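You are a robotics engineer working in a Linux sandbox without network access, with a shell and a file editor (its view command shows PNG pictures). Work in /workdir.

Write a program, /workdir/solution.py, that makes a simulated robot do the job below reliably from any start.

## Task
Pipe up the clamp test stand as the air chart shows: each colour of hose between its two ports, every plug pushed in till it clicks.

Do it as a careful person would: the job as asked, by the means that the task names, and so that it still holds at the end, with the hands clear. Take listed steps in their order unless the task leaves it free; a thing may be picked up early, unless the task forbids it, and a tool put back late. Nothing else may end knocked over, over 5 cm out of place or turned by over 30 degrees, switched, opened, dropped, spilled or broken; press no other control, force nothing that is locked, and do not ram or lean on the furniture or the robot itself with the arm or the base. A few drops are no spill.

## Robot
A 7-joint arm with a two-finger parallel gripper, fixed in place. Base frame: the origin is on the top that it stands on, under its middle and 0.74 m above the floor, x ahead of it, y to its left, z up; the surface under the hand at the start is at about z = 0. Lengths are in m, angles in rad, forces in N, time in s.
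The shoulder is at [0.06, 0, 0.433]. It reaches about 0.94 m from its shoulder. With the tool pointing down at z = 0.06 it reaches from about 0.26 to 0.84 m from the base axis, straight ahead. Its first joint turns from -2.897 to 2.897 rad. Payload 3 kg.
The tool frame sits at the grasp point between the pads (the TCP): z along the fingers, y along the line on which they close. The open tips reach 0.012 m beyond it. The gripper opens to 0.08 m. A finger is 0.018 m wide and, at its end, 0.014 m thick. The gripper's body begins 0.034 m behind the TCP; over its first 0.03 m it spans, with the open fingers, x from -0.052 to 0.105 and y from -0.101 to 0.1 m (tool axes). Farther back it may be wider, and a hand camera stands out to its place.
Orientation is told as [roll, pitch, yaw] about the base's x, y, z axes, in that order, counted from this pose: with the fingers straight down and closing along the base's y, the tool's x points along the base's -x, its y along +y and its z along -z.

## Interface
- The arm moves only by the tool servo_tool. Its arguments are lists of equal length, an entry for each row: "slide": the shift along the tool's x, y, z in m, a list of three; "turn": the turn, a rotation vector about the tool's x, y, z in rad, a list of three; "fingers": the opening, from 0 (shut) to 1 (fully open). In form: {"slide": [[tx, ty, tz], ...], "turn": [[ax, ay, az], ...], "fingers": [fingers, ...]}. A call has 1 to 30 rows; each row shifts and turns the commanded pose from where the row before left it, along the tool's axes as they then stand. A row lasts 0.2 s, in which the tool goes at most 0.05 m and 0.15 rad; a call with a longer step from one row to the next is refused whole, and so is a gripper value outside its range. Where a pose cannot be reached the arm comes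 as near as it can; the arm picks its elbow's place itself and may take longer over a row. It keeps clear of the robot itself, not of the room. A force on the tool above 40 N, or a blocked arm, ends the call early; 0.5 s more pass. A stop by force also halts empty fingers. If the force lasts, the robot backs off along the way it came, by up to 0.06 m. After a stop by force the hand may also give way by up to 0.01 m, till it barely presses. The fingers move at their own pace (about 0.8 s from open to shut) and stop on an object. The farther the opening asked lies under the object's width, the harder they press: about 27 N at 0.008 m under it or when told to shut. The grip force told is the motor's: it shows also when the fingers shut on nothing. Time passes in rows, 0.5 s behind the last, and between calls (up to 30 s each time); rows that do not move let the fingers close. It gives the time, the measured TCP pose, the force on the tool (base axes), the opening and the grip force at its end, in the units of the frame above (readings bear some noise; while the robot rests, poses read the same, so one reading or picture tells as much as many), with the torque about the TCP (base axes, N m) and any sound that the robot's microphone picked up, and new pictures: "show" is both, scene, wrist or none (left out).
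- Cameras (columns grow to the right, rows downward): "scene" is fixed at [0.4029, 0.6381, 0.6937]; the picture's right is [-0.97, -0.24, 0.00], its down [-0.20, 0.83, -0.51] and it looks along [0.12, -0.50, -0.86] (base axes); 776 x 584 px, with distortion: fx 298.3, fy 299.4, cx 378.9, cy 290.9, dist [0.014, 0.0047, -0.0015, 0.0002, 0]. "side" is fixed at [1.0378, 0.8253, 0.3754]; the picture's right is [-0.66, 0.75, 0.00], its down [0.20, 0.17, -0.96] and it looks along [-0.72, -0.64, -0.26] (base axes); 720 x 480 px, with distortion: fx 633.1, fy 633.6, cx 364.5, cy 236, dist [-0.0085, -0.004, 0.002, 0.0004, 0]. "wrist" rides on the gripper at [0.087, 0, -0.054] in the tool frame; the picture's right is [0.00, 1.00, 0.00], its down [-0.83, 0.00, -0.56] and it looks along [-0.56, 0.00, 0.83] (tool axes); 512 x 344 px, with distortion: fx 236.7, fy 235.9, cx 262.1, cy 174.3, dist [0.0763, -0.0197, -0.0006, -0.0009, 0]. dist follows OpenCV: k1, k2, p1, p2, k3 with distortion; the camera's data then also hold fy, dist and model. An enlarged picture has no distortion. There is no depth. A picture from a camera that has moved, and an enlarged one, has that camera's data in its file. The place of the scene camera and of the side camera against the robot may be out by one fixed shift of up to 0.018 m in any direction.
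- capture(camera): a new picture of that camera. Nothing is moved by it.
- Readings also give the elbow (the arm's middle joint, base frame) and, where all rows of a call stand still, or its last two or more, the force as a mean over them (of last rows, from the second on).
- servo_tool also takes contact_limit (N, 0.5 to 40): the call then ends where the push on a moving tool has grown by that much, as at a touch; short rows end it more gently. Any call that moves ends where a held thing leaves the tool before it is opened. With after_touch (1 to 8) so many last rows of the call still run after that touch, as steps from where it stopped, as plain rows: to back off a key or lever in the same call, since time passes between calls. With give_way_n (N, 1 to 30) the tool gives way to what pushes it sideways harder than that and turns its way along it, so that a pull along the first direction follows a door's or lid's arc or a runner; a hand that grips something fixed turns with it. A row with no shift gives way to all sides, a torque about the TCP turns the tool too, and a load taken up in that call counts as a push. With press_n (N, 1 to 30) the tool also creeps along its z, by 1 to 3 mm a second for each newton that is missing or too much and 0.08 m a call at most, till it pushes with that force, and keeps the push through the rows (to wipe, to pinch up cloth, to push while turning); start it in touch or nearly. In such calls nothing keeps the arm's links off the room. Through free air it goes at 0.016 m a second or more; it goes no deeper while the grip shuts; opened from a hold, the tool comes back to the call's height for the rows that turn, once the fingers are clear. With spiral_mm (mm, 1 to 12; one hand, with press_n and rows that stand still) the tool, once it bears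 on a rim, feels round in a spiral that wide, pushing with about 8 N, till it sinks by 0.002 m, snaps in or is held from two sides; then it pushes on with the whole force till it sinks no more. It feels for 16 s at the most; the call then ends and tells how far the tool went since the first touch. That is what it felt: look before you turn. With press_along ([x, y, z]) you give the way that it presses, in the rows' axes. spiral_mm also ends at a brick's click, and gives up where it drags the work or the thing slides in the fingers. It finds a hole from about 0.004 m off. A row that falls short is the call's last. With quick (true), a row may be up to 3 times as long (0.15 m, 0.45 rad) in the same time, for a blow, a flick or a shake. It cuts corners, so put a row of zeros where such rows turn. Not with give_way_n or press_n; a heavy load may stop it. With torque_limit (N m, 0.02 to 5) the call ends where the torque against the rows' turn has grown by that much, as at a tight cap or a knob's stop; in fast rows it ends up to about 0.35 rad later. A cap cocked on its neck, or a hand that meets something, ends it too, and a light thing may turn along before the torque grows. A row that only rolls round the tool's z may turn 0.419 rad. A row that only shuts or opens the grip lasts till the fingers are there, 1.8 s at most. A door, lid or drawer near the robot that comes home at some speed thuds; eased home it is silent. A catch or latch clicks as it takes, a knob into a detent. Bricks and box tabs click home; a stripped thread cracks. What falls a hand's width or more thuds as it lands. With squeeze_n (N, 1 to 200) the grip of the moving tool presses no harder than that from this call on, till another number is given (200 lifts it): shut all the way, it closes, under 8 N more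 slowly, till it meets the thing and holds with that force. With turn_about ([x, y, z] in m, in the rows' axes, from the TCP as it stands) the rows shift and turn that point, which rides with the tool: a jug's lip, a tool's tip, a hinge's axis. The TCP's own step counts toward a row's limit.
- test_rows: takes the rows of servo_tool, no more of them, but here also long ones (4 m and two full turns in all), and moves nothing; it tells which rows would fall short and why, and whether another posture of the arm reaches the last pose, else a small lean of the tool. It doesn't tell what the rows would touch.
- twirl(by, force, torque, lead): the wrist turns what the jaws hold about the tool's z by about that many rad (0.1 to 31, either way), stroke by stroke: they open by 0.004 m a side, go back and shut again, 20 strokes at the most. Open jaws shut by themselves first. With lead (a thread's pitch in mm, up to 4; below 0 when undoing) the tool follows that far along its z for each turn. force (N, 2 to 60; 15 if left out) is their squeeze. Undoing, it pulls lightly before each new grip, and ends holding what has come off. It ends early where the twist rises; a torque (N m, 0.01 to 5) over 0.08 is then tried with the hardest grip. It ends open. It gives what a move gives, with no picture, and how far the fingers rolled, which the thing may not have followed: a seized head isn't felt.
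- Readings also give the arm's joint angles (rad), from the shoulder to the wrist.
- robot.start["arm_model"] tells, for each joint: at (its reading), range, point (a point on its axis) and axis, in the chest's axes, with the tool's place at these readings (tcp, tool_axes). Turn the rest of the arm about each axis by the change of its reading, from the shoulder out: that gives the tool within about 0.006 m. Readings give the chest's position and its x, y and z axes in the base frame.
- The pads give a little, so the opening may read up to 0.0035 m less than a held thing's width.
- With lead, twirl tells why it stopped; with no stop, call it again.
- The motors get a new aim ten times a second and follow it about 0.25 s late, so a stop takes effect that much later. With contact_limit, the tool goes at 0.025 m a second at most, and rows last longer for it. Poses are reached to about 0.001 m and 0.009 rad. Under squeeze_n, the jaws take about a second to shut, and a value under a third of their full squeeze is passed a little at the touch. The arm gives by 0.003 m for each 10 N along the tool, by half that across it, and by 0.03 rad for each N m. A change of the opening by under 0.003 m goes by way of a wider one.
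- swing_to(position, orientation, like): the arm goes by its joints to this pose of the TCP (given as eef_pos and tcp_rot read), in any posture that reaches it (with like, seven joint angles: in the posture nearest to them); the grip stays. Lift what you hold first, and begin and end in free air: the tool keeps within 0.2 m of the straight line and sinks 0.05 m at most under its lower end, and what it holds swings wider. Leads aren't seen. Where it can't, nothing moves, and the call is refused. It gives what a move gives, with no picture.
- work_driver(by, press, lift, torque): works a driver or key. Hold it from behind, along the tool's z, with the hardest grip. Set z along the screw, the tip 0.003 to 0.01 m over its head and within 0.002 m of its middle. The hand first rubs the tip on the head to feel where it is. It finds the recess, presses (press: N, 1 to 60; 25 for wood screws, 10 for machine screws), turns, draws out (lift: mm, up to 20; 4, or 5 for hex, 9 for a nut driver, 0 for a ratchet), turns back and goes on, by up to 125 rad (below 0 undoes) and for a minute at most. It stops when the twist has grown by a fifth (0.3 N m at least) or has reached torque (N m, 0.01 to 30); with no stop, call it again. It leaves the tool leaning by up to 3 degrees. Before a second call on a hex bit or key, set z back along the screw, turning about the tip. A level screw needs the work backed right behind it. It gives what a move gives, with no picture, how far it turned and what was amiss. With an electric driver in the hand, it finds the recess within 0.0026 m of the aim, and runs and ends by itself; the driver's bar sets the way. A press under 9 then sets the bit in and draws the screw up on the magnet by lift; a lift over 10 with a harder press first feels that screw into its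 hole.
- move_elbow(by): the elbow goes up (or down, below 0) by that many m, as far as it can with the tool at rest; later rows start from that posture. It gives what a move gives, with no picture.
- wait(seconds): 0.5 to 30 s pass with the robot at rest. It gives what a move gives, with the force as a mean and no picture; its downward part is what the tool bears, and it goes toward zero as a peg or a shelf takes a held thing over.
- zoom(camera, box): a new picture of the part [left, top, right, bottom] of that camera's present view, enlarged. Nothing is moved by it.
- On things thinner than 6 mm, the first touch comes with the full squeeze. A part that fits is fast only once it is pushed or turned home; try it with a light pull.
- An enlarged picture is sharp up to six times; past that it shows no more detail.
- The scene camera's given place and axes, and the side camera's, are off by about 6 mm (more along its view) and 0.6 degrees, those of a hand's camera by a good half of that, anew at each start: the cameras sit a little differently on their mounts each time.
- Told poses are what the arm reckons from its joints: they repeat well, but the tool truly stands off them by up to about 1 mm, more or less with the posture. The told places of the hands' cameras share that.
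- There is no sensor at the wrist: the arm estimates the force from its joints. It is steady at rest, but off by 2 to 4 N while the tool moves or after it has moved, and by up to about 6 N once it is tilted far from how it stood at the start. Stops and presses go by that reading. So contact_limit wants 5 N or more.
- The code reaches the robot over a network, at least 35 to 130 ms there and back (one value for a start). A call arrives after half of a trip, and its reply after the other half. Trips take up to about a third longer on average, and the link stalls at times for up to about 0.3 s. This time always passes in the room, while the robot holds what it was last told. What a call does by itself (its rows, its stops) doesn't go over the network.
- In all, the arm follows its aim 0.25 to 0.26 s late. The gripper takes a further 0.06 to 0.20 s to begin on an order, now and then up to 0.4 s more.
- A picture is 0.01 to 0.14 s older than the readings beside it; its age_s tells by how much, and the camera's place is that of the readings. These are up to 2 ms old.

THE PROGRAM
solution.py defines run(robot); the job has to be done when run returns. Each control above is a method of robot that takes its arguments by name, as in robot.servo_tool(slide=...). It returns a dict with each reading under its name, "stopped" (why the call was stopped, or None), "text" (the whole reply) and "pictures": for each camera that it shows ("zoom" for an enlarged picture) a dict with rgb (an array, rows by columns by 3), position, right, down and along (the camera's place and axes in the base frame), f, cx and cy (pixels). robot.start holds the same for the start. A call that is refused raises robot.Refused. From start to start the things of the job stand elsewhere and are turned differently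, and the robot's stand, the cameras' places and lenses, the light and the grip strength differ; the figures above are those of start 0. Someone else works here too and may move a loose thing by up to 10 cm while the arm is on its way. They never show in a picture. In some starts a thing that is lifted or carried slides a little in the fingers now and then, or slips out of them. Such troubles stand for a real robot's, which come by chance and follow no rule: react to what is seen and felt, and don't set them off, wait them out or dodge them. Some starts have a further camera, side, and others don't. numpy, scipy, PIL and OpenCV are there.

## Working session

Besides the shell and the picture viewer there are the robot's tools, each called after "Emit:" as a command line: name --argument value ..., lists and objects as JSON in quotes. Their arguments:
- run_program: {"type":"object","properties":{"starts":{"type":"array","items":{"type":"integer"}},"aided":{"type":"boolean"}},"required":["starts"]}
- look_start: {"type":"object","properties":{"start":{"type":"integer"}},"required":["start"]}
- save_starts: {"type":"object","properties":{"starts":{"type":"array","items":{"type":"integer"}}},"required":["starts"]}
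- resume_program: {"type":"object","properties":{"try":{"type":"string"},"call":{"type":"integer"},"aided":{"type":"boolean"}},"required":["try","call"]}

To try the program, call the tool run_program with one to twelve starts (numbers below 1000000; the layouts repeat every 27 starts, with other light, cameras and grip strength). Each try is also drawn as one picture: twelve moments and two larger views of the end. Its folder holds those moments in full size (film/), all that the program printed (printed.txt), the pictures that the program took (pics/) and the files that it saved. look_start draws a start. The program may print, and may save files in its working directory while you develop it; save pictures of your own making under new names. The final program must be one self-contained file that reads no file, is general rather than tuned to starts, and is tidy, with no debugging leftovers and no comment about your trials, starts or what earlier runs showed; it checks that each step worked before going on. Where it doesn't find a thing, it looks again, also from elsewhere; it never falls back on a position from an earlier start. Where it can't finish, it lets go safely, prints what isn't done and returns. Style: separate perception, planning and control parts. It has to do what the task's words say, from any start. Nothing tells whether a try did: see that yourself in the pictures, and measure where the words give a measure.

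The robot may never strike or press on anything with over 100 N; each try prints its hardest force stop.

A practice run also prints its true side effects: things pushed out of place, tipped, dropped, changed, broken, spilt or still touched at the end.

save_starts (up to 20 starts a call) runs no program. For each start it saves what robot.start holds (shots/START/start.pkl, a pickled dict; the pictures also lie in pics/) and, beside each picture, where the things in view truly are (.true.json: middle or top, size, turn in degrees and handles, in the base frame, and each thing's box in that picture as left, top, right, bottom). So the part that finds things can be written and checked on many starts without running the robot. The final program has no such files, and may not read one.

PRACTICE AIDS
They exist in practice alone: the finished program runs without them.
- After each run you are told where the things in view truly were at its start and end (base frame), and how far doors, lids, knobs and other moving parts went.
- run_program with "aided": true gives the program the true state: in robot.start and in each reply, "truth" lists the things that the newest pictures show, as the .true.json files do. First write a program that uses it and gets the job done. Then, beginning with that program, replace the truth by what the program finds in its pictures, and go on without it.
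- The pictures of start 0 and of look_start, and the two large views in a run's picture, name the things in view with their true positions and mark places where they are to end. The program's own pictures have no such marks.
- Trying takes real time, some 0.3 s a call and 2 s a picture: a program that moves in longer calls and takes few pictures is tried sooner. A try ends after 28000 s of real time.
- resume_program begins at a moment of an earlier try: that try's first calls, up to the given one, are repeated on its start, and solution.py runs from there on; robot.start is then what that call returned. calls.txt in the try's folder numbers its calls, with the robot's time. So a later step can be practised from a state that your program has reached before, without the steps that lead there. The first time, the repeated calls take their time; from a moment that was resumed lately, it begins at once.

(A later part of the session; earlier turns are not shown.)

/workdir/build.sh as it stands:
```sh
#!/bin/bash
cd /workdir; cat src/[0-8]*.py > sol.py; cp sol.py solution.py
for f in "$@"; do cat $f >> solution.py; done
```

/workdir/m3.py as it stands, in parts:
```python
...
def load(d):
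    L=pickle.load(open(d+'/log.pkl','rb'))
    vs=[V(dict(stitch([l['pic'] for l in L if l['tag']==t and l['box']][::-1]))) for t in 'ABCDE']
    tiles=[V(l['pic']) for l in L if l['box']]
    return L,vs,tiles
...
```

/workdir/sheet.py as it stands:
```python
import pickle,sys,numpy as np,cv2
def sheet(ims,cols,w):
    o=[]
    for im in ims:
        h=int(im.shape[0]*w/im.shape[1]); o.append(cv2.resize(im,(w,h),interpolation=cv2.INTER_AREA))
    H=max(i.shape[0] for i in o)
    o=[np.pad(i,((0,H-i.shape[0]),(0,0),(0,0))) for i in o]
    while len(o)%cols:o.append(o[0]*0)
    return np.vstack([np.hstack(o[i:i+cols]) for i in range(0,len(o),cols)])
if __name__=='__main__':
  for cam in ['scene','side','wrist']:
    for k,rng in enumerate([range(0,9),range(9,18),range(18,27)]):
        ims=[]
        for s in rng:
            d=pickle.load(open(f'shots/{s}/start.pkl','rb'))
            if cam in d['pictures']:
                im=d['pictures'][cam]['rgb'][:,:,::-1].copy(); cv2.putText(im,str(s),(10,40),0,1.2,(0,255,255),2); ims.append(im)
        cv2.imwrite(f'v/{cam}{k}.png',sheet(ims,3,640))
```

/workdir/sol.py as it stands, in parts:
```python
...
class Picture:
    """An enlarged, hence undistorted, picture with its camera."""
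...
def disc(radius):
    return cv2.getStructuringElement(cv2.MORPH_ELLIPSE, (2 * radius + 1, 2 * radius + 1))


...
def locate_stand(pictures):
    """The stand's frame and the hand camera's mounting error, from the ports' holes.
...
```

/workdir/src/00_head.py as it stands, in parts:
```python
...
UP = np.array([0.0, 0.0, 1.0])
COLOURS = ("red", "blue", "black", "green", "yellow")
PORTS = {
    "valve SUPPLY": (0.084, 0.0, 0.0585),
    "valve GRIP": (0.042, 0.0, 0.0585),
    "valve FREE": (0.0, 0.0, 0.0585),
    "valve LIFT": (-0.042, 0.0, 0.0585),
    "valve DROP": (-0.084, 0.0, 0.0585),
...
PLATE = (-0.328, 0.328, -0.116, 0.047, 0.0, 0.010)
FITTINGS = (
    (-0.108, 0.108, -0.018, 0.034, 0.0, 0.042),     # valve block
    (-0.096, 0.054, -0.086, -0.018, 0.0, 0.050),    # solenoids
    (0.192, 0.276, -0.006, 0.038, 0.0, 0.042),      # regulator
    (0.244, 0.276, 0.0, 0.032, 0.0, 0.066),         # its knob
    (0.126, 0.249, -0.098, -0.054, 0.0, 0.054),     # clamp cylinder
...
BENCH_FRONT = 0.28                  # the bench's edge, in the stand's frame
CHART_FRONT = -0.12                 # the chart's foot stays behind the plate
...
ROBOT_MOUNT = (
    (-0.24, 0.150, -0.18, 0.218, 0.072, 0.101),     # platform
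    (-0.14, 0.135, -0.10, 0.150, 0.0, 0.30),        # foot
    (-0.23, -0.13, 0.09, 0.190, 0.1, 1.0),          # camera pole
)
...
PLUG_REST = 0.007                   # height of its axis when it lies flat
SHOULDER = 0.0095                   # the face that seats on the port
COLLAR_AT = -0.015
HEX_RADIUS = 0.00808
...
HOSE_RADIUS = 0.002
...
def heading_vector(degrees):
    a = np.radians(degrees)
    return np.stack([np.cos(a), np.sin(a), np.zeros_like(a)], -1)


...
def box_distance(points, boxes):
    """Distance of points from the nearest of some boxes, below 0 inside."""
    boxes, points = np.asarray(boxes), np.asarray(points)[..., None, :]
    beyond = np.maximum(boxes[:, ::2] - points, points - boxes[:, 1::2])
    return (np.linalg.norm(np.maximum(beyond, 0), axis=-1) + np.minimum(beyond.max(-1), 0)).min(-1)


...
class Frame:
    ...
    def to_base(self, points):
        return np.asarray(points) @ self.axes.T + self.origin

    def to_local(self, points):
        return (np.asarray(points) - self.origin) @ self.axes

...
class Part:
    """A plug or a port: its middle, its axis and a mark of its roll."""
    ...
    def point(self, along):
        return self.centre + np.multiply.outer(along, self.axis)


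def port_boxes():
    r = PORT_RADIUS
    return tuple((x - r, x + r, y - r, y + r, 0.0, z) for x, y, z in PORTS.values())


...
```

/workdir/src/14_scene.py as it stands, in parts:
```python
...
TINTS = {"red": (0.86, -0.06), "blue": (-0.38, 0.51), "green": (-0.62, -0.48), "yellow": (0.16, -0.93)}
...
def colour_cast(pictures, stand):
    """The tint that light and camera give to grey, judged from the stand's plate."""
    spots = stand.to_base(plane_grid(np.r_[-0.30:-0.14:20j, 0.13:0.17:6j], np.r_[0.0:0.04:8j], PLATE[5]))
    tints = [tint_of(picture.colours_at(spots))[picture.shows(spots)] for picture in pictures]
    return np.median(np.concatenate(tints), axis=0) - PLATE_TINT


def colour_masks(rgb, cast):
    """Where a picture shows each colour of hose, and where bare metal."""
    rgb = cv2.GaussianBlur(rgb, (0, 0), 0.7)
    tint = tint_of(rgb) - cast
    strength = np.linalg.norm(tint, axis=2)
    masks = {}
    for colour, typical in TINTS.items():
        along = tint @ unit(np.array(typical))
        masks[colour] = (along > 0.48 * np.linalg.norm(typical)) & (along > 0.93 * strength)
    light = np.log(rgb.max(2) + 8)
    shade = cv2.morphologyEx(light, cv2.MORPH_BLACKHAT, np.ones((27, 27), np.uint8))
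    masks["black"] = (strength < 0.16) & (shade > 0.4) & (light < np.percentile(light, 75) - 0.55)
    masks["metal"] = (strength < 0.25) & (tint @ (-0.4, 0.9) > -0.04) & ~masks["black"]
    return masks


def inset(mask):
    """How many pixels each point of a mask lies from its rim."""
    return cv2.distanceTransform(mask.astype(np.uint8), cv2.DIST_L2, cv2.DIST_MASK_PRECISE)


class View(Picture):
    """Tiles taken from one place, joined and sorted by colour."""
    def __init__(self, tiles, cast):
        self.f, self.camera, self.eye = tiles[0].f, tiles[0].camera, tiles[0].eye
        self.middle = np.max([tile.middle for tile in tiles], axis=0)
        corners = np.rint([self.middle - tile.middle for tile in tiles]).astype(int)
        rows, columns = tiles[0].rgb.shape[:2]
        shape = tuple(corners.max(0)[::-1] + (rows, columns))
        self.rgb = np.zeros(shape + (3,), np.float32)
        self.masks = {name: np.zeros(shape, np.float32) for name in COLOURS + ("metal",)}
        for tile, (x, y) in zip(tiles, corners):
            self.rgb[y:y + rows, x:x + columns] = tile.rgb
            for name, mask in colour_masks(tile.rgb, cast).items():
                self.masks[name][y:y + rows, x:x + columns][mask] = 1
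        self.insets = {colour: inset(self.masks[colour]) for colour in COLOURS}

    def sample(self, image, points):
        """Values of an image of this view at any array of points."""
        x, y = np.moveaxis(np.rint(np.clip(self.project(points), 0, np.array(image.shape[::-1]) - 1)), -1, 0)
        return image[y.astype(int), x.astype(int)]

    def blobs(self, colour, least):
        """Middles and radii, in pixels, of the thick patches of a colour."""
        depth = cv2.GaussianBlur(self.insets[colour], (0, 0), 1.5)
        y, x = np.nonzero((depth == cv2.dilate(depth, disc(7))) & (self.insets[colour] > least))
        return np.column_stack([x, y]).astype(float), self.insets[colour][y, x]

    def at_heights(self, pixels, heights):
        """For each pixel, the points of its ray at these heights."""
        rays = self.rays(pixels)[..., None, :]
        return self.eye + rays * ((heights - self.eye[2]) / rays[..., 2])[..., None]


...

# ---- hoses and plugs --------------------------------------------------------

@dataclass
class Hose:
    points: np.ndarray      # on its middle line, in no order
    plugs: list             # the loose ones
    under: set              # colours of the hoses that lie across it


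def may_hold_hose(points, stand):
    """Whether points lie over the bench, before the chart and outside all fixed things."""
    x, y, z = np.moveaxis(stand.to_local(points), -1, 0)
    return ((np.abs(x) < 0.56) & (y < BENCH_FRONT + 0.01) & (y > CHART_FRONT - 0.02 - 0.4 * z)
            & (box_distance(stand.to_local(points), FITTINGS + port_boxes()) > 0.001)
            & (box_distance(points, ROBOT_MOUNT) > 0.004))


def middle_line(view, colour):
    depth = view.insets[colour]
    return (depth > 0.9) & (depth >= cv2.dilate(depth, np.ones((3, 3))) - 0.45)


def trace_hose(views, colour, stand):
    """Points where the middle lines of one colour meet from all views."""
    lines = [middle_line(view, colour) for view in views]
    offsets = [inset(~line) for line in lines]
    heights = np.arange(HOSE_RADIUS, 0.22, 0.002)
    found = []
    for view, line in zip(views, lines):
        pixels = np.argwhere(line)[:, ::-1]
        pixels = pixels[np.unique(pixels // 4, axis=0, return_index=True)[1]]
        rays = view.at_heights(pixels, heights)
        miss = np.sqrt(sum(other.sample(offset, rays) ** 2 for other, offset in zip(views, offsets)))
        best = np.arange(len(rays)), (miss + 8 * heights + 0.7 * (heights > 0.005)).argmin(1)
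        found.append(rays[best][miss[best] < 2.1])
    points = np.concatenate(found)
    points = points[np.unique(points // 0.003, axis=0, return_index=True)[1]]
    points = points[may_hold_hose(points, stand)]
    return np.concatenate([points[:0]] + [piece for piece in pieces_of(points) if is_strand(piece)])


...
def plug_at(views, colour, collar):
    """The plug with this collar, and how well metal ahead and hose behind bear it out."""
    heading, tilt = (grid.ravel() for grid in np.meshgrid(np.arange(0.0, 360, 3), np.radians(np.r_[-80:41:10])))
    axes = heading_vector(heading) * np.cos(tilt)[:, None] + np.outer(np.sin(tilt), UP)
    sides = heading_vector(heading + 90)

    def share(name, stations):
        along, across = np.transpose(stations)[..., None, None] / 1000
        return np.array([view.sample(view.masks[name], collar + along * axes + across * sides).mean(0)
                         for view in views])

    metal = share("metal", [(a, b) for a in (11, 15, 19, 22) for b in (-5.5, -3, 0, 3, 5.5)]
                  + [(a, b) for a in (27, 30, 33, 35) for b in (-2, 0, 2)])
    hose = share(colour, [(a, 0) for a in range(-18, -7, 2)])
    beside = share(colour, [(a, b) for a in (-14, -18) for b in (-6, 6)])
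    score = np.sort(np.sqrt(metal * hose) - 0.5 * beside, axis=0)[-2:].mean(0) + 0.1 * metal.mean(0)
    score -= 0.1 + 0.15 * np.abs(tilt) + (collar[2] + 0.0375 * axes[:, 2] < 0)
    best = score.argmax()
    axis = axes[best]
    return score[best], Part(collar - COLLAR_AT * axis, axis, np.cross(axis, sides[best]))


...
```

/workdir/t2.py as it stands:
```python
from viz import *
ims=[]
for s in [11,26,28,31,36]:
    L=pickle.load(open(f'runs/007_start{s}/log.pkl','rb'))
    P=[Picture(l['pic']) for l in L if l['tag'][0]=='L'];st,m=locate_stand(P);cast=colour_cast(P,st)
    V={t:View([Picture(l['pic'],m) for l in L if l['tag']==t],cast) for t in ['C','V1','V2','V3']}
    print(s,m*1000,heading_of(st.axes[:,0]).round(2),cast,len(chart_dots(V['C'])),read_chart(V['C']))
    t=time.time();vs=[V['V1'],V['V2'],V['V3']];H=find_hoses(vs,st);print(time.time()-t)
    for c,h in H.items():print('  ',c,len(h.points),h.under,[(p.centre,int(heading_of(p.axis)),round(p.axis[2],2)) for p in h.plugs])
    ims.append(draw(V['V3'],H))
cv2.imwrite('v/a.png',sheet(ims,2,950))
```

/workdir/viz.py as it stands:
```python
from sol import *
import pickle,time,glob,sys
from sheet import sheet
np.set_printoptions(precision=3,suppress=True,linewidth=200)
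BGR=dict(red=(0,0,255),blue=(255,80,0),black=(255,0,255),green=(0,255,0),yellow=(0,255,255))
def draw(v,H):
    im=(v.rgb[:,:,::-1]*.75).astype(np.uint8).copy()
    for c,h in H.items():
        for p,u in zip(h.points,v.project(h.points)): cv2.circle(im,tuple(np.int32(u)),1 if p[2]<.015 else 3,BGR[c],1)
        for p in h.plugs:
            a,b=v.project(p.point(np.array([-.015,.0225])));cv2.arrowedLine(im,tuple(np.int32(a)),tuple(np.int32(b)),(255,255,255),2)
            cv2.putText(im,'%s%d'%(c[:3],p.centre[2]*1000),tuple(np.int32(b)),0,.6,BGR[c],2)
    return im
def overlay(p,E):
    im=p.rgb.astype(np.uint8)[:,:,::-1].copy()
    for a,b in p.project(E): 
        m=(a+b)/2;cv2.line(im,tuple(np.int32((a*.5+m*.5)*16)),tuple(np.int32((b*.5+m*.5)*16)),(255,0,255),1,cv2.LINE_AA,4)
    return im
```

View /workdir/v/a.png

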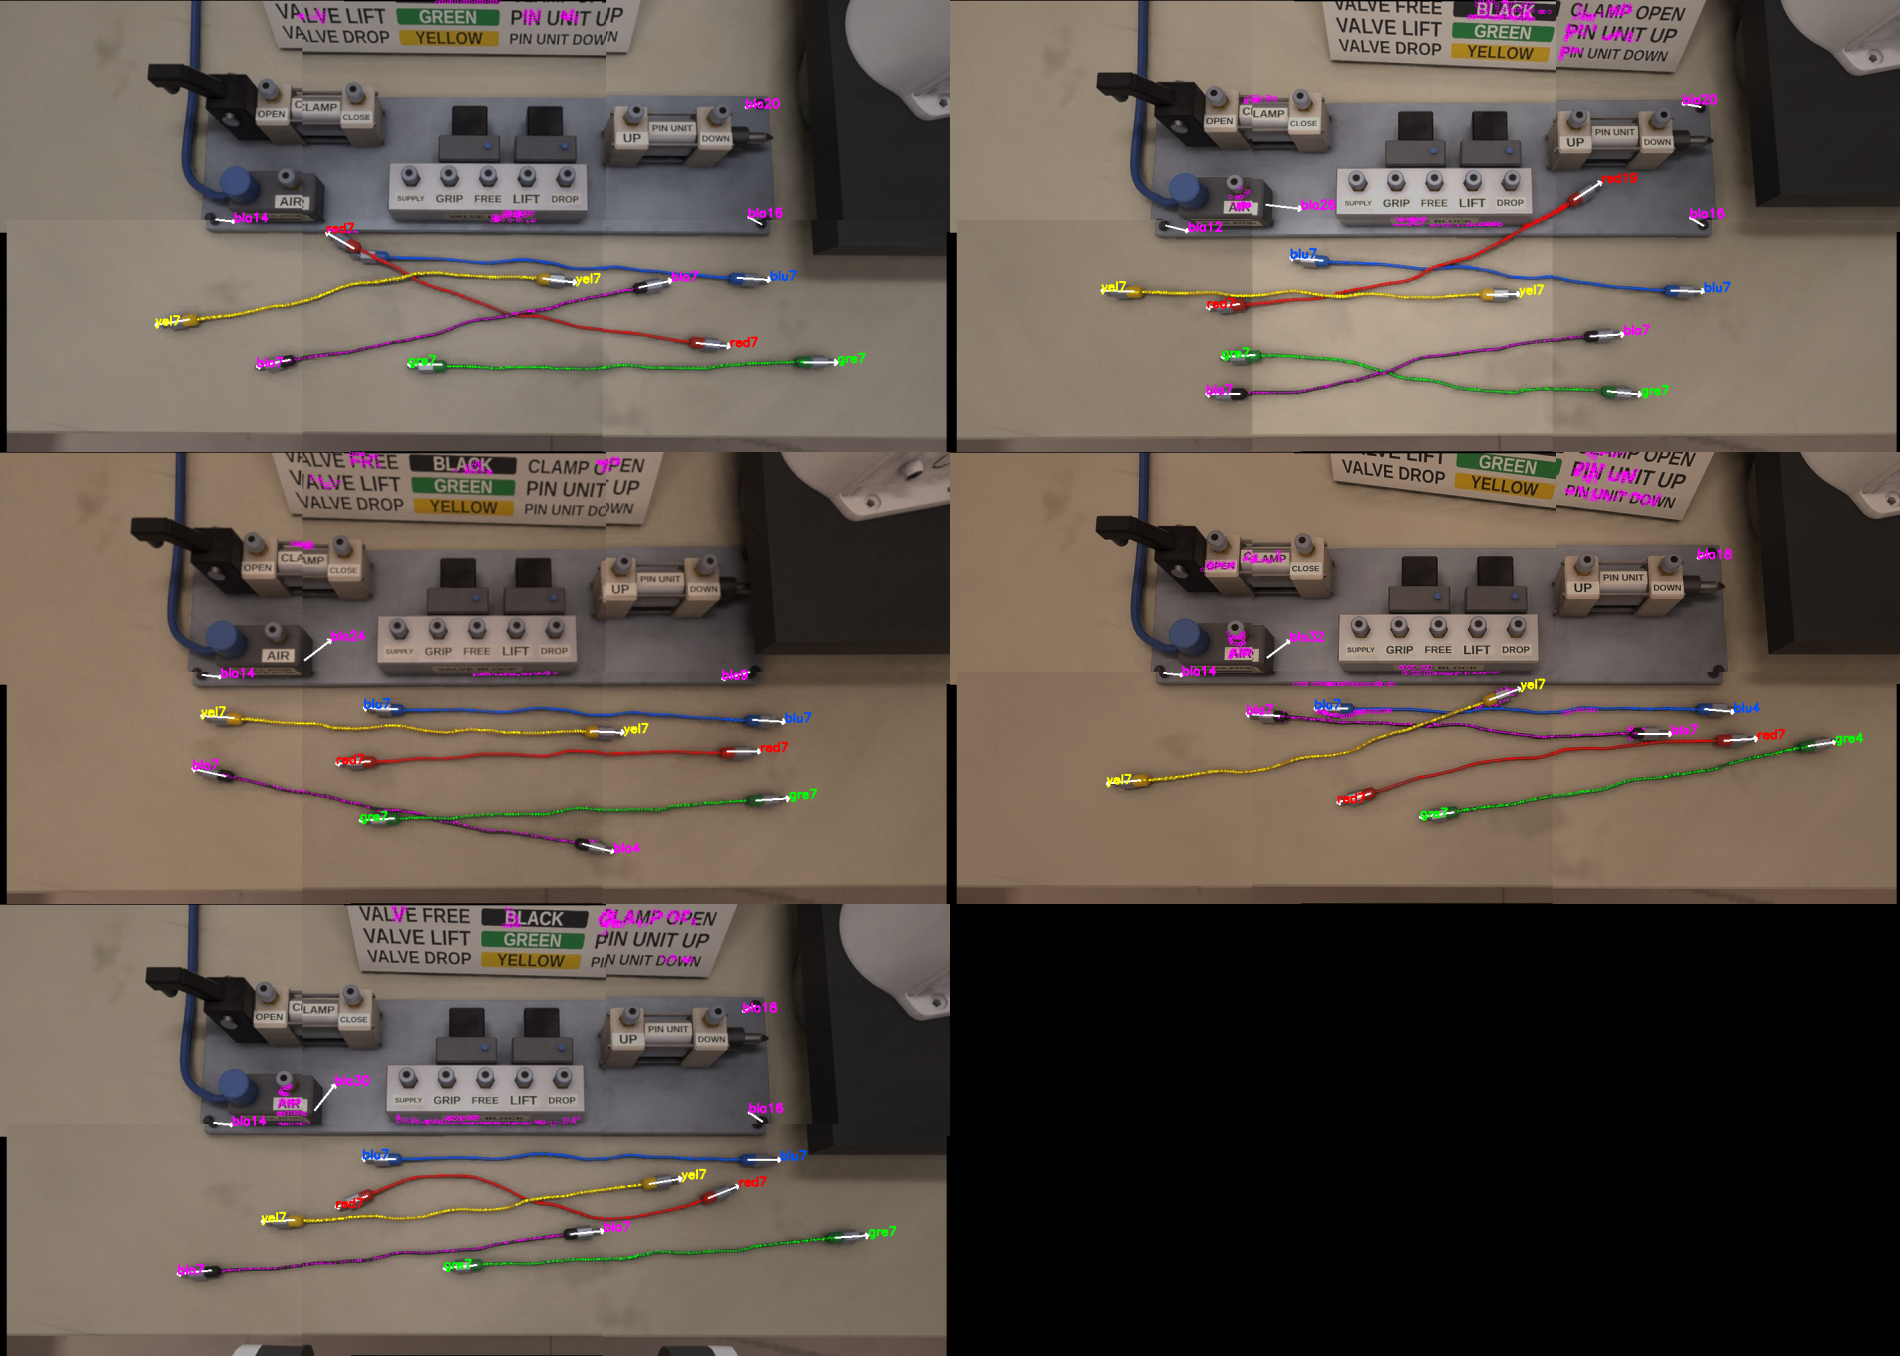

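```bash
cd /workdir && python - <<'E'
s=open('src/14_scene.py').read()
a=s.index("        self.f, self.camera, self.eye = tiles[0].f");b=s.index("        self.insets =")
s=s[:a]+'''        self.f, self.camera, self.eye = tiles[0].f, tiles[0].camera, tiles[0].eye
        spans = np.array([(np.array([(0, 0), tile.rgb.shape[1::-1]]) - tile.middle) / tile.f for tile in tiles])
        self.middle = -self.f * spans.min((0, 1))
        size = tuple(np.int32(self.middle + self.f * spans.max((0, 1))))
        self.rgb = np.zeros(size[::-1] + (3,), np.float32)
        self.masks = {name: np.zeros(size[::-1], np.float32) for name in COLOURS + ("metal",)}
        for tile in tiles:
            ratio = self.f / tile.f
            placing = np.column_stack([ratio * np.eye(2), self.middle - ratio * tile.middle])
            layers = [(np.float32(mask), self.masks[name]) for name, mask in colour_masks(tile.rgb, cast).items()]
            for layer, whole in layers + [(tile.rgb, self.rgb)]:
                cv2.warpAffine(layer, placing, size, whole, borderMode=cv2.BORDER_TRANSPARENT)
        self.masks = {name: np.uint8(mask > 0.5) for name, mask in self.masks.items()}
'''+s[b:]
s=s.replace('''    masks["metal"] =''','''    masks["black"] &= ~ndimage.binary_dilation(np.any([masks[colour] for colour in TINTS], 0), iterations=2)
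    masks["metal"] =''')
open('src/14_scene.py','w').write(s)
E
./build.sh; cat > t3.py <<'E'
from viz import *
ims=[]
for s in [11,28,31]:
    L=pickle.load(open(f'runs/007_start{s}/log.pkl','rb'))
    P=[Picture(l['pic']) for l in L if l['tag'][0]=='L'];st,m=locate_stand(P);cast=colour_cast(P,st)
    v=View([Picture(l['pic'],m) for l in L if l['tag']=='V2'],cast)
    im=v.rgb[:,:,::-1].astype(np.uint8);o=im//2
    for c in COLOURS:o[v.masks[c]>0]=BGR[c]
    o[v.masks['metal']>0]=200
    ims+=[im[250:600,300:1000],o[250:600,300:1000]]
cv2.imwrite('v/a.png',sheet(ims,2,900))
E
python t3.py
```

```text
(no output)
```

View /workdir/v/a.png

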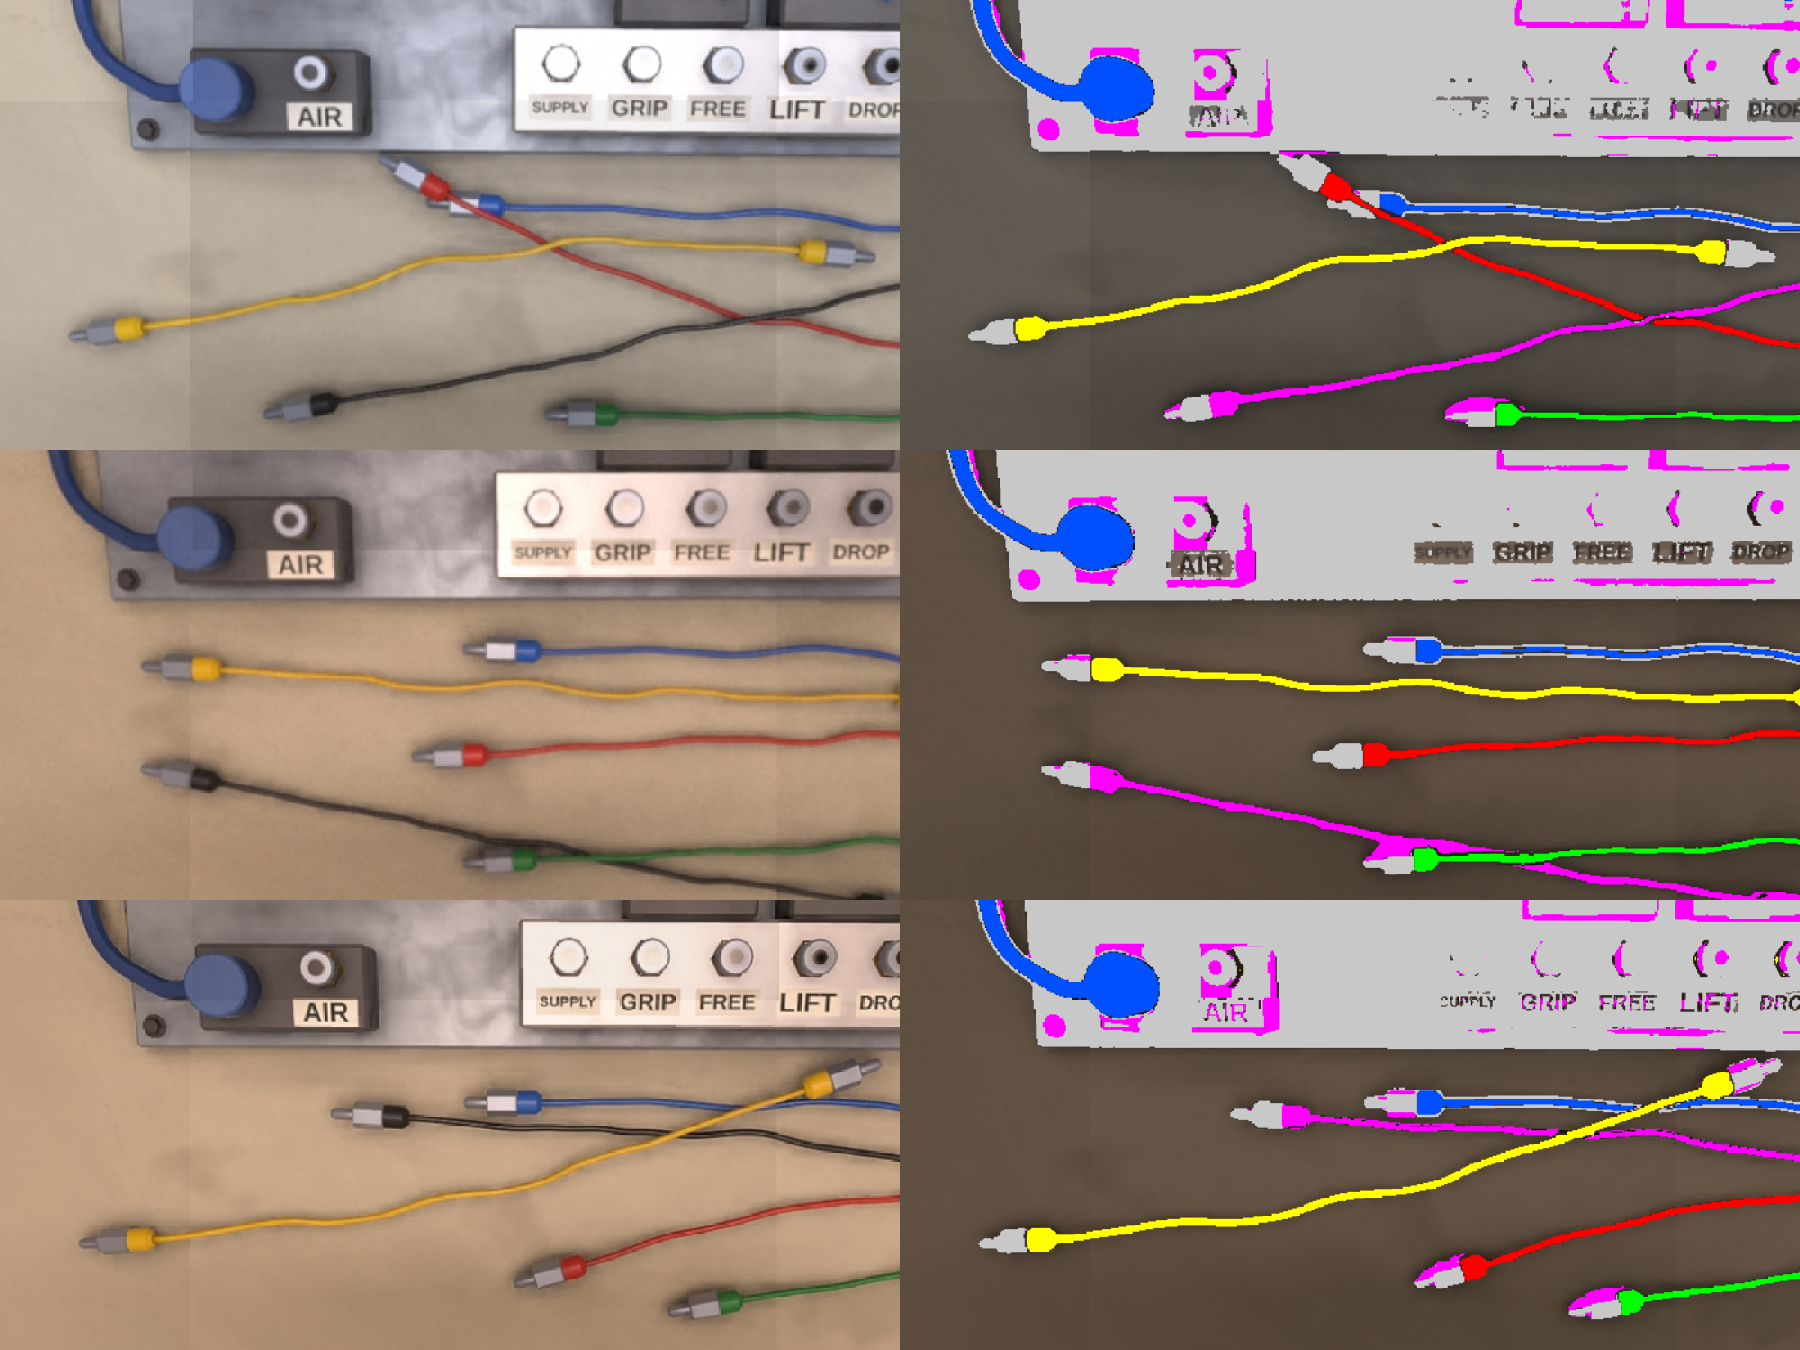

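```bash
cd /workdir && python - <<'E'
s=open('src/14_scene.py').read()
s=s.replace('''    masks["black"] = (strength < 0.16) & (shade > 0.4)''','''    grey = (strength < 0.2) & (tint @ (-0.4, 0.9) > -0.06)
    masks["black"] = grey & (shade > 0.4)''')
s=s.replace('''(strength < 0.25) & (tint @ (-0.4, 0.9) > -0.04) & ~masks["black"]''','''grey & ~masks["black"]''')
s=s[:s.index('# ---- hoses and plugs')]+'''# ---- hoses and plugs --------------------------------------------------------

@dataclass
class Hose:
    points: np.ndarray      # on its middle line, in no order
    plugs: list             # the loose ones
    ports: set              # where its other plugs stand
    under: set              # colours of the hoses that lie across it


def middle_line(view, colour):
    depth = view.insets[colour]
    return (depth > 0.9) & (depth >= cv2.dilate(depth, np.ones((3, 3))) - 0.45)


def strands_of(points):
    """The points that hang together in pieces of some length."""
    if len(points) == 0:
        return points
    tree = cKDTree(points)
    count, labels = connected_components(tree.sparse_distance_matrix(tree, 0.009), directed=False)
    lengths = np.array([np.linalg.norm(np.ptp(points[labels == k], axis=0)) for k in range(count)])
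    return points[((lengths > 0.025) & (np.bincount(labels) >= 8))[labels]]


def collar_of(views, colour, view, pixel):
    """The point on a pixel's ray where the views agree on a collar, or None."""
    ray = view.at_heights(pixel, np.arange(PLUG_REST, 0.13, 0.002))
    radii = np.array([other.sample(other.insets[colour], ray) * other.camera.to_local(ray)[:, 2] / other.f
                      for other in views])
    best = (np.minimum(radii, 0.0065).sum(0) + 0.0006 * (ray[:, 2] < 0.008)).argmax()
    needed = 2 if ray[best, 2] < 0.012 else 3
    return ray[best] if np.sum((radii[:, best] > 0.004) & (radii[:, best] < 0.0105)) >= needed else None


def plug_at(views, colour, collar):
    """How well metal ahead of a collar and hose behind it bear out a plug, and that plug."""
    heading, tilt = (grid.ravel() for grid in np.meshgrid(np.r_[0:360:3.0], np.radians(np.r_[-80:41:10])))
    axes = heading_vector(heading) * np.cos(tilt)[:, None] + np.outer(np.sin(tilt), UP)
    sides = heading_vector(heading + 90)

    def share(name, stations):
        along, across = np.transpose(stations)[..., None, None] / 1000
        return np.array([view.sample(view.masks[name], collar + along * axes + across * sides).mean(0)
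                         for view in views])

    metal = share("metal", [(a, b) for a in (12, 16, 20, 24) for b in (-5.5, -3, 0, 3, 5.5)]
                  + [(a, b) for a in (29, 32, 35, 37) for b in (-2, 0, 2)])
    hose = share(colour, [(a, 0) for a in range(-18, -7, 2)])
    beside = share(colour, [(a, b) for a in (-14, -18) for b in (-6, 6)])
    score = np.sort(np.sqrt(metal * hose) - 0.5 * beside, axis=0)[-2:].mean(0) + 0.1 * metal.mean(0)
    score -= 0.1 + 0.3 * np.minimum(np.abs(tilt), 0.5) + (collar[2] + 0.0375 * axes[:, 2] < 0)
    best = score.argmax()
    axis = axes[best]
    return score[best], Part(collar - COLLAR_AT * axis, axis, np.cross(axis, sides[best]))


def lying_across(view, colour, traces):
    """Colours that cut this hose in two, as seen from above."""
    count, labels = cv2.connectedComponents(view.masks[colour])
    sizes = np.bincount(view.sample(labels, traces[colour]), minlength=count)
    parts = [cv2.dilate(np.uint8(labels == k), disc(7)) for k in range(1, count) if sizes[k] >= 3]
    cuts = sum(parts, np.zeros_like(labels)) >= 2
    return {other for other in COLOURS if other != colour and view.sample(cuts, traces[other]).any()}


class HoseFinder:
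    """Finds the hoses in three views from above."""

    def __init__(self, stand):
        self.stand = stand
        self.collars = stand.to_base(np.array(list(PORTS.values())) + UP * (SHOULDER - COLLAR_AT))
        self.dark_marks = None

    def find(self, views):
        if self.dark_marks is None:
            self.dark_marks = [(view, cv2.dilate(view.masks["black"], disc(4))) for view in views]
        traces = {colour: self._trace(views, colour) for colour in COLOURS}
        return {colour: Hose(traces[colour], self._plugs(views, colour), self._ports(views, colour),
                             set.intersection(*(lying_across(view, colour, traces) for view in views[:2])))
                for colour in COLOURS}

    def _credible(self, points, colour):
        """Whether points are over the bench and no part of the stand, the chart or the robot."""
        local = self.stand.to_local(points)
        x, y, z = np.moveaxis(local, -1, 0)
        marked = np.all([view.sample(marks, points) for view, marks in self.dark_marks], 0)
        return ((np.abs(x) < 0.56) & (y < BENCH_FRONT + 0.01) & (y > CHART_FRONT - 0.03 - 0.3 * z)
                & (box_distance(local, FITTINGS + port_boxes()) > 0.001)
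                & (box_distance(points, ROBOT_MOUNT) > 0.004)
                & ~(marked & (colour == "black") & (y < PLATE[3] + 0.008 + 0.2 * z)))

    def _trace(self, views, colour):
        """Points where the middle lines of one colour meet from all views."""
        lines = [middle_line(view, colour) for view in views]
        offsets = [np.minimum(inset(~line), 99) for line in lines]
        heights = np.arange(HOSE_RADIUS, 0.22, 0.002)
        found = []
        for view, line in zip(views, lines):
            pixels = np.argwhere(line)[:, ::-1]
            pixels = pixels[np.unique(pixels // 4, axis=0, return_index=True)[1]]
            rays = view.at_heights(pixels, heights)
            miss = np.sqrt(sum(other.sample(offset, rays) ** 2 for other, offset in zip(views, offsets)))
            best = np.arange(len(rays)), (miss + 8 * heights + 0.7 * (heights > 0.005)).argmin(1)
            found.append(rays[best][miss[best] < 2.1])
        points = np.concatenate(found)
        points = points[np.unique(points // 0.003, axis=0, return_index=True)[1]]
        return strands_of(points[self._credible(points, colour)])

    def _plugs(self, views, colour):
        """The plugs of one colour that are not in a port, the surest first."""
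        found = []
        for view in views:
            for pixel in view.blobs(colour, 0.004 * view.f / view.eye[2])[0]:
                collar = collar_of(views, colour, view, pixel)
                if collar is not None and self._credible(collar, colour):
                    found.append(plug_at(views, colour, collar))
        plugs, taken = [], list(self.collars)
        for score, plug in sorted(found, key=lambda item: -item[0]):
            if score > 0.55 and np.linalg.norm(taken - plug.point(COLLAR_AT), axis=1).min() > 0.016:
                taken.append(plug.point(COLLAR_AT))
                plugs.append(plug)
        return plugs[:2]

    def _ports(self, views, colour):
        """The ports over which a collar of this colour stands."""
        votes = sum(view.sample(view.insets[colour], self.collars) > 3 for view in views)
        return {port for port, count in zip(PORTS, votes) if count >= 2}


'''
open('src/14_scene.py','w').write(s)
E
sed -i 's/COLLAR_AT = -0.015/COLLAR_AT = -0.017/' src/00_head.py; sed -i 's/H=find_hoses(vs,st)/H=HoseFinder(st).find(vs)/; s/,read_chart(V\[.C.\]))/)/; s/h.under,/h.under,h.ports,/' t2.py; ./build.sh; python t2.py | sed 's/array//g; s/np.float64//g; s/set()/-/g'
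```

```text
11 [-0.052  0.912 -1.146  4.757 -1.639 -3.71 ] -0.24 [0.027 0.02 ] 17
1.05971097946167
   red 249 {'black', 'yellow'} - [(([0.648, 0.185, 0.011]), -30, (0.0)), (([0.225, 0.305, 0.007]), 171, (0.0))]
   blue 298 - - [(([0.174, 0.229, 0.007]), 177, (0.0)), (([0.617, 0.201, 0.007]), -3, (0.0))]
   black 320 {'red'} - [(([0.286, 0.235, 0.007]), -167, (0.0)), (([0.723, 0.329, 0.004]), 14, (-0.17))]
   green 277 - - [(([0.103, 0.323, 0.007]), -177, (0.0)), (([0.549, 0.331, 0.007]), 0, (0.0))]
   yellow 279 - - [(([0.397, 0.231, 0.007]), 174, (0.0)), (([0.836, 0.28 , 0.007]), 6, (0.0))]
26 [ 0.718  0.066 -8.2    6.916  2.068  6.328] -0.44 [ 0.061 -0.021] 17
0.9913456439971924
   red 245 - - [(([0.724, 0.306, 0.007]), 3, (0.0)), (([0.302, 0.178, 0.017]), -144, (0.0))]
   blue 278 - - [(([0.629, 0.252, 0.007]), -5, (0.0)), (([0.185, 0.294, 0.009]), 177, (0.0))]
   black 274 - - [(([0.72 , 0.407, 0.007]), 0, (0.0)), (([0.281, 0.344, 0.007]), -174, (0.0))]
   green 249 {'black'} - [(([0.706, 0.365, 0.007]), 3, (0.0)), (([0.264, 0.412, 0.007]), 174, (0.0))]
   yellow 257 - - [(([0.401, 0.296, 0.007]), 180, (0.0)), (([0.846, 0.287, 0.007]), 0, (0.0))]
28 [ 4.56   0.306  0.797 -1.018  4.785  1.72 ] 0.07 [ 0.119 -0.062] 15
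1.0612447261810303
   red 192 - - [(([0.57 , 0.316, 0.007]), 3, (0.0)), (([0.125, 0.305, 0.007]), 180, (0.0))]
   blue 226 - - [(([0.54 , 0.253, 0.007]), -3, (0.0)), (([0.094, 0.268, 0.007]), 177, (0.0))]
   black 125 - - [(([0.737, 0.327, 0.004]), -5, (-0.17)), (([0.294, 0.414, 0.007]), 168, (0.0))]
   green 228 - - [(([0.542, 0.381, 0.007]), 3, (0.0)), (([0.096, 0.36 , 0.007]), 180, (0.0))]
   yellow 208 - - [(([0.726, 0.263, 0.007]), -3, (0.0)), (([0.28 , 0.282, 0.007]), 177, (0.0))]
31 [-1.54  -0.914  1.173 -2.337 -5.373 -8.215] 0.25 [ 0.134 -0.087] 14
0.8815586566925049
   red 240 - - [(([0.573, 0.36 , 0.007]), 18, (0.0)), (([0.136, 0.291, 0.007]), -177, (0.0))]
   blue 248 - - [(([0.602, 0.256, 0.007]), 0, (0.0)), (([0.156, 0.255, 0.007]), 177, (0.0))]
   black 353 - - [(([0.681, 0.264, 0.009]), -3, (0.0)), (([0.234, 0.284, 0.007]), 180, (0.0))]
   green 241 - - [(([0.479, 0.38 , 0.007]), 12, (0.0)), (([0.041, 0.295, 0.007]), -171, (0.0))]
   yellow 274 - - [(([0.836, 0.341, 0.007]), 6, (0.0)), (([0.404, 0.239, 0.007]), -158, (0.0))]
36 [ 0.689  3.765 -3.265  0.287 -2.685 -3.19 ] 0.07 [ 0.061 -0.009] 18
0.9906115531921387
   red 254 - - [(([0.634, 0.256, 0.007]), 24, (0.0)), (([0.206, 0.244, 0.007]), -158, (0.0))]
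   blue 244 - - [(([0.602, 0.205, 0.007]), 0, (0.0)), (([0.156, 0.205, 0.007]), 177, (0.0))]
   black 221 - - [(([0.807, 0.339, 0.007]), 6, (0.0)), (([0.364, 0.292, 0.007]), -174, (0.0))]
   green 270 - - [(([0.505, 0.331, 0.007]), 6, (0.0)), (([0.062, 0.295, 0.007]), -177, (0.0))]
   yellow 264 - - [(([0.715, 0.28 , 0.007]), 3, (0.0)), (([0.273, 0.231, 0.007]), -171, (0.0))]
```

```bash
cd /workdir && python - <<'E'
s=open('src/14_scene.py').read()
a=s.index('def lying_across');b=s.index('class HoseFinder')
s=s[:a]+'''def lying_across(views, colour, trace):
    """Colours that fill the gaps in this hose, as seen from above."""
    votes = dict.fromkeys(COLOURS, 0.0)
    for view in views:
        count, labels = cv2.connectedComponents(view.masks[colour])
        sizes = np.bincount(view.sample(labels, trace), minlength=count)
        parts = [np.argwhere(labels == k) for k in range(1, count) if sizes[k] >= 3]
        for first, second in itertools.combinations(parts, 2):
            gaps, nearest = cKDTree(first).query(second, distance_upper_bound=45)
            k = gaps.argmin()
            if np.isfinite(gaps[k]):
                bridge = tuple(np.rint(np.linspace(first[nearest[k]], second[k], 12)).astype(int).T)
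                for other in COLOURS:
                    votes[other] += view.masks[other][bridge].mean()
    return {other for other in COLOURS if other != colour and votes[other] > 0.9}


'''+s[b:]
s=s.replace("set.intersection(*(lying_across(view, colour, traces) for view in views[:2])))","lying_across(views, colour, traces[colour]))")
s=s.replace('''    masks["black"] = grey & (shade > 0.4)''','''    masks["black"] = (strength < 0.2) & (shade > np.where(grey, 0.4, 0.6))''')
s=s.replace("(12, 16, 20, 24)","(10, 14, 18, 22)").replace("(29, 32, 35, 37)","(27, 30, 33, 35)")
open('src/14_scene.py','w').write(s)
E
sed -i 's/COLLAR_AT = -0.017/COLLAR_AT = -0.015/' src/00_head.py; sed -i "s/    for c,h in H.items():print.*/    print([(c,len(h.points),h.under,len(h.plugs)) for c,h in H.items()])/" t2.py; ./build.sh; python t2.py | sed 's/array//g; s/np.float64//g; s/set()/-/g'
```

```text
11 [-0.052  0.912 -1.146  4.757 -1.639 -3.71 ] -0.24 [0.027 0.02 ] 20
0.8728749752044678
[('red', 249, {'black', 'yellow'}, 2), ('blue', 298, -, 2), ('black', 279, -, 2), ('green', 277, -, 2), ('yellow', 279, -, 2)]
26 [ 0.718  0.066 -8.2    6.916  2.068  6.328] -0.44 [ 0.061 -0.021] 19
0.9132044315338135
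[('red', 245, {'yellow'}, 2), ('blue', 278, {'red'}, 2), ('black', 246, -, 2), ('green', 249, {'black'}, 2), ('yellow', 257, -, 2)]
28 [ 4.56   0.306  0.797 -1.018  4.785  1.72 ] 0.07 [ 0.119 -0.062] 20
0.935950517654419
[('red', 192, -, 2), ('blue', 226, -, 2), ('black', 228, {'green'}, 2), ('green', 228, -, 2), ('yellow', 208, -, 2)]
31 [-1.54  -0.914  1.173 -2.337 -5.373 -8.215] 0.25 [ 0.134 -0.087] 19
0.8228757381439209
[('red', 240, -, 2), ('blue', 248, {'yellow'}, 2), ('black', 302, {'yellow'}, 2), ('green', 241, -, 2), ('yellow', 274, -, 2)]
36 [ 0.689  3.765 -3.265  0.287 -2.685 -3.19 ] 0.07 [ 0.061 -0.009] 21
0.8472776412963867
[('red', 254, {'yellow'}, 2), ('blue', 244, -, 2), ('black', 245, -, 2), ('green', 270, -, 2), ('yellow', 264, -, 2)]
```

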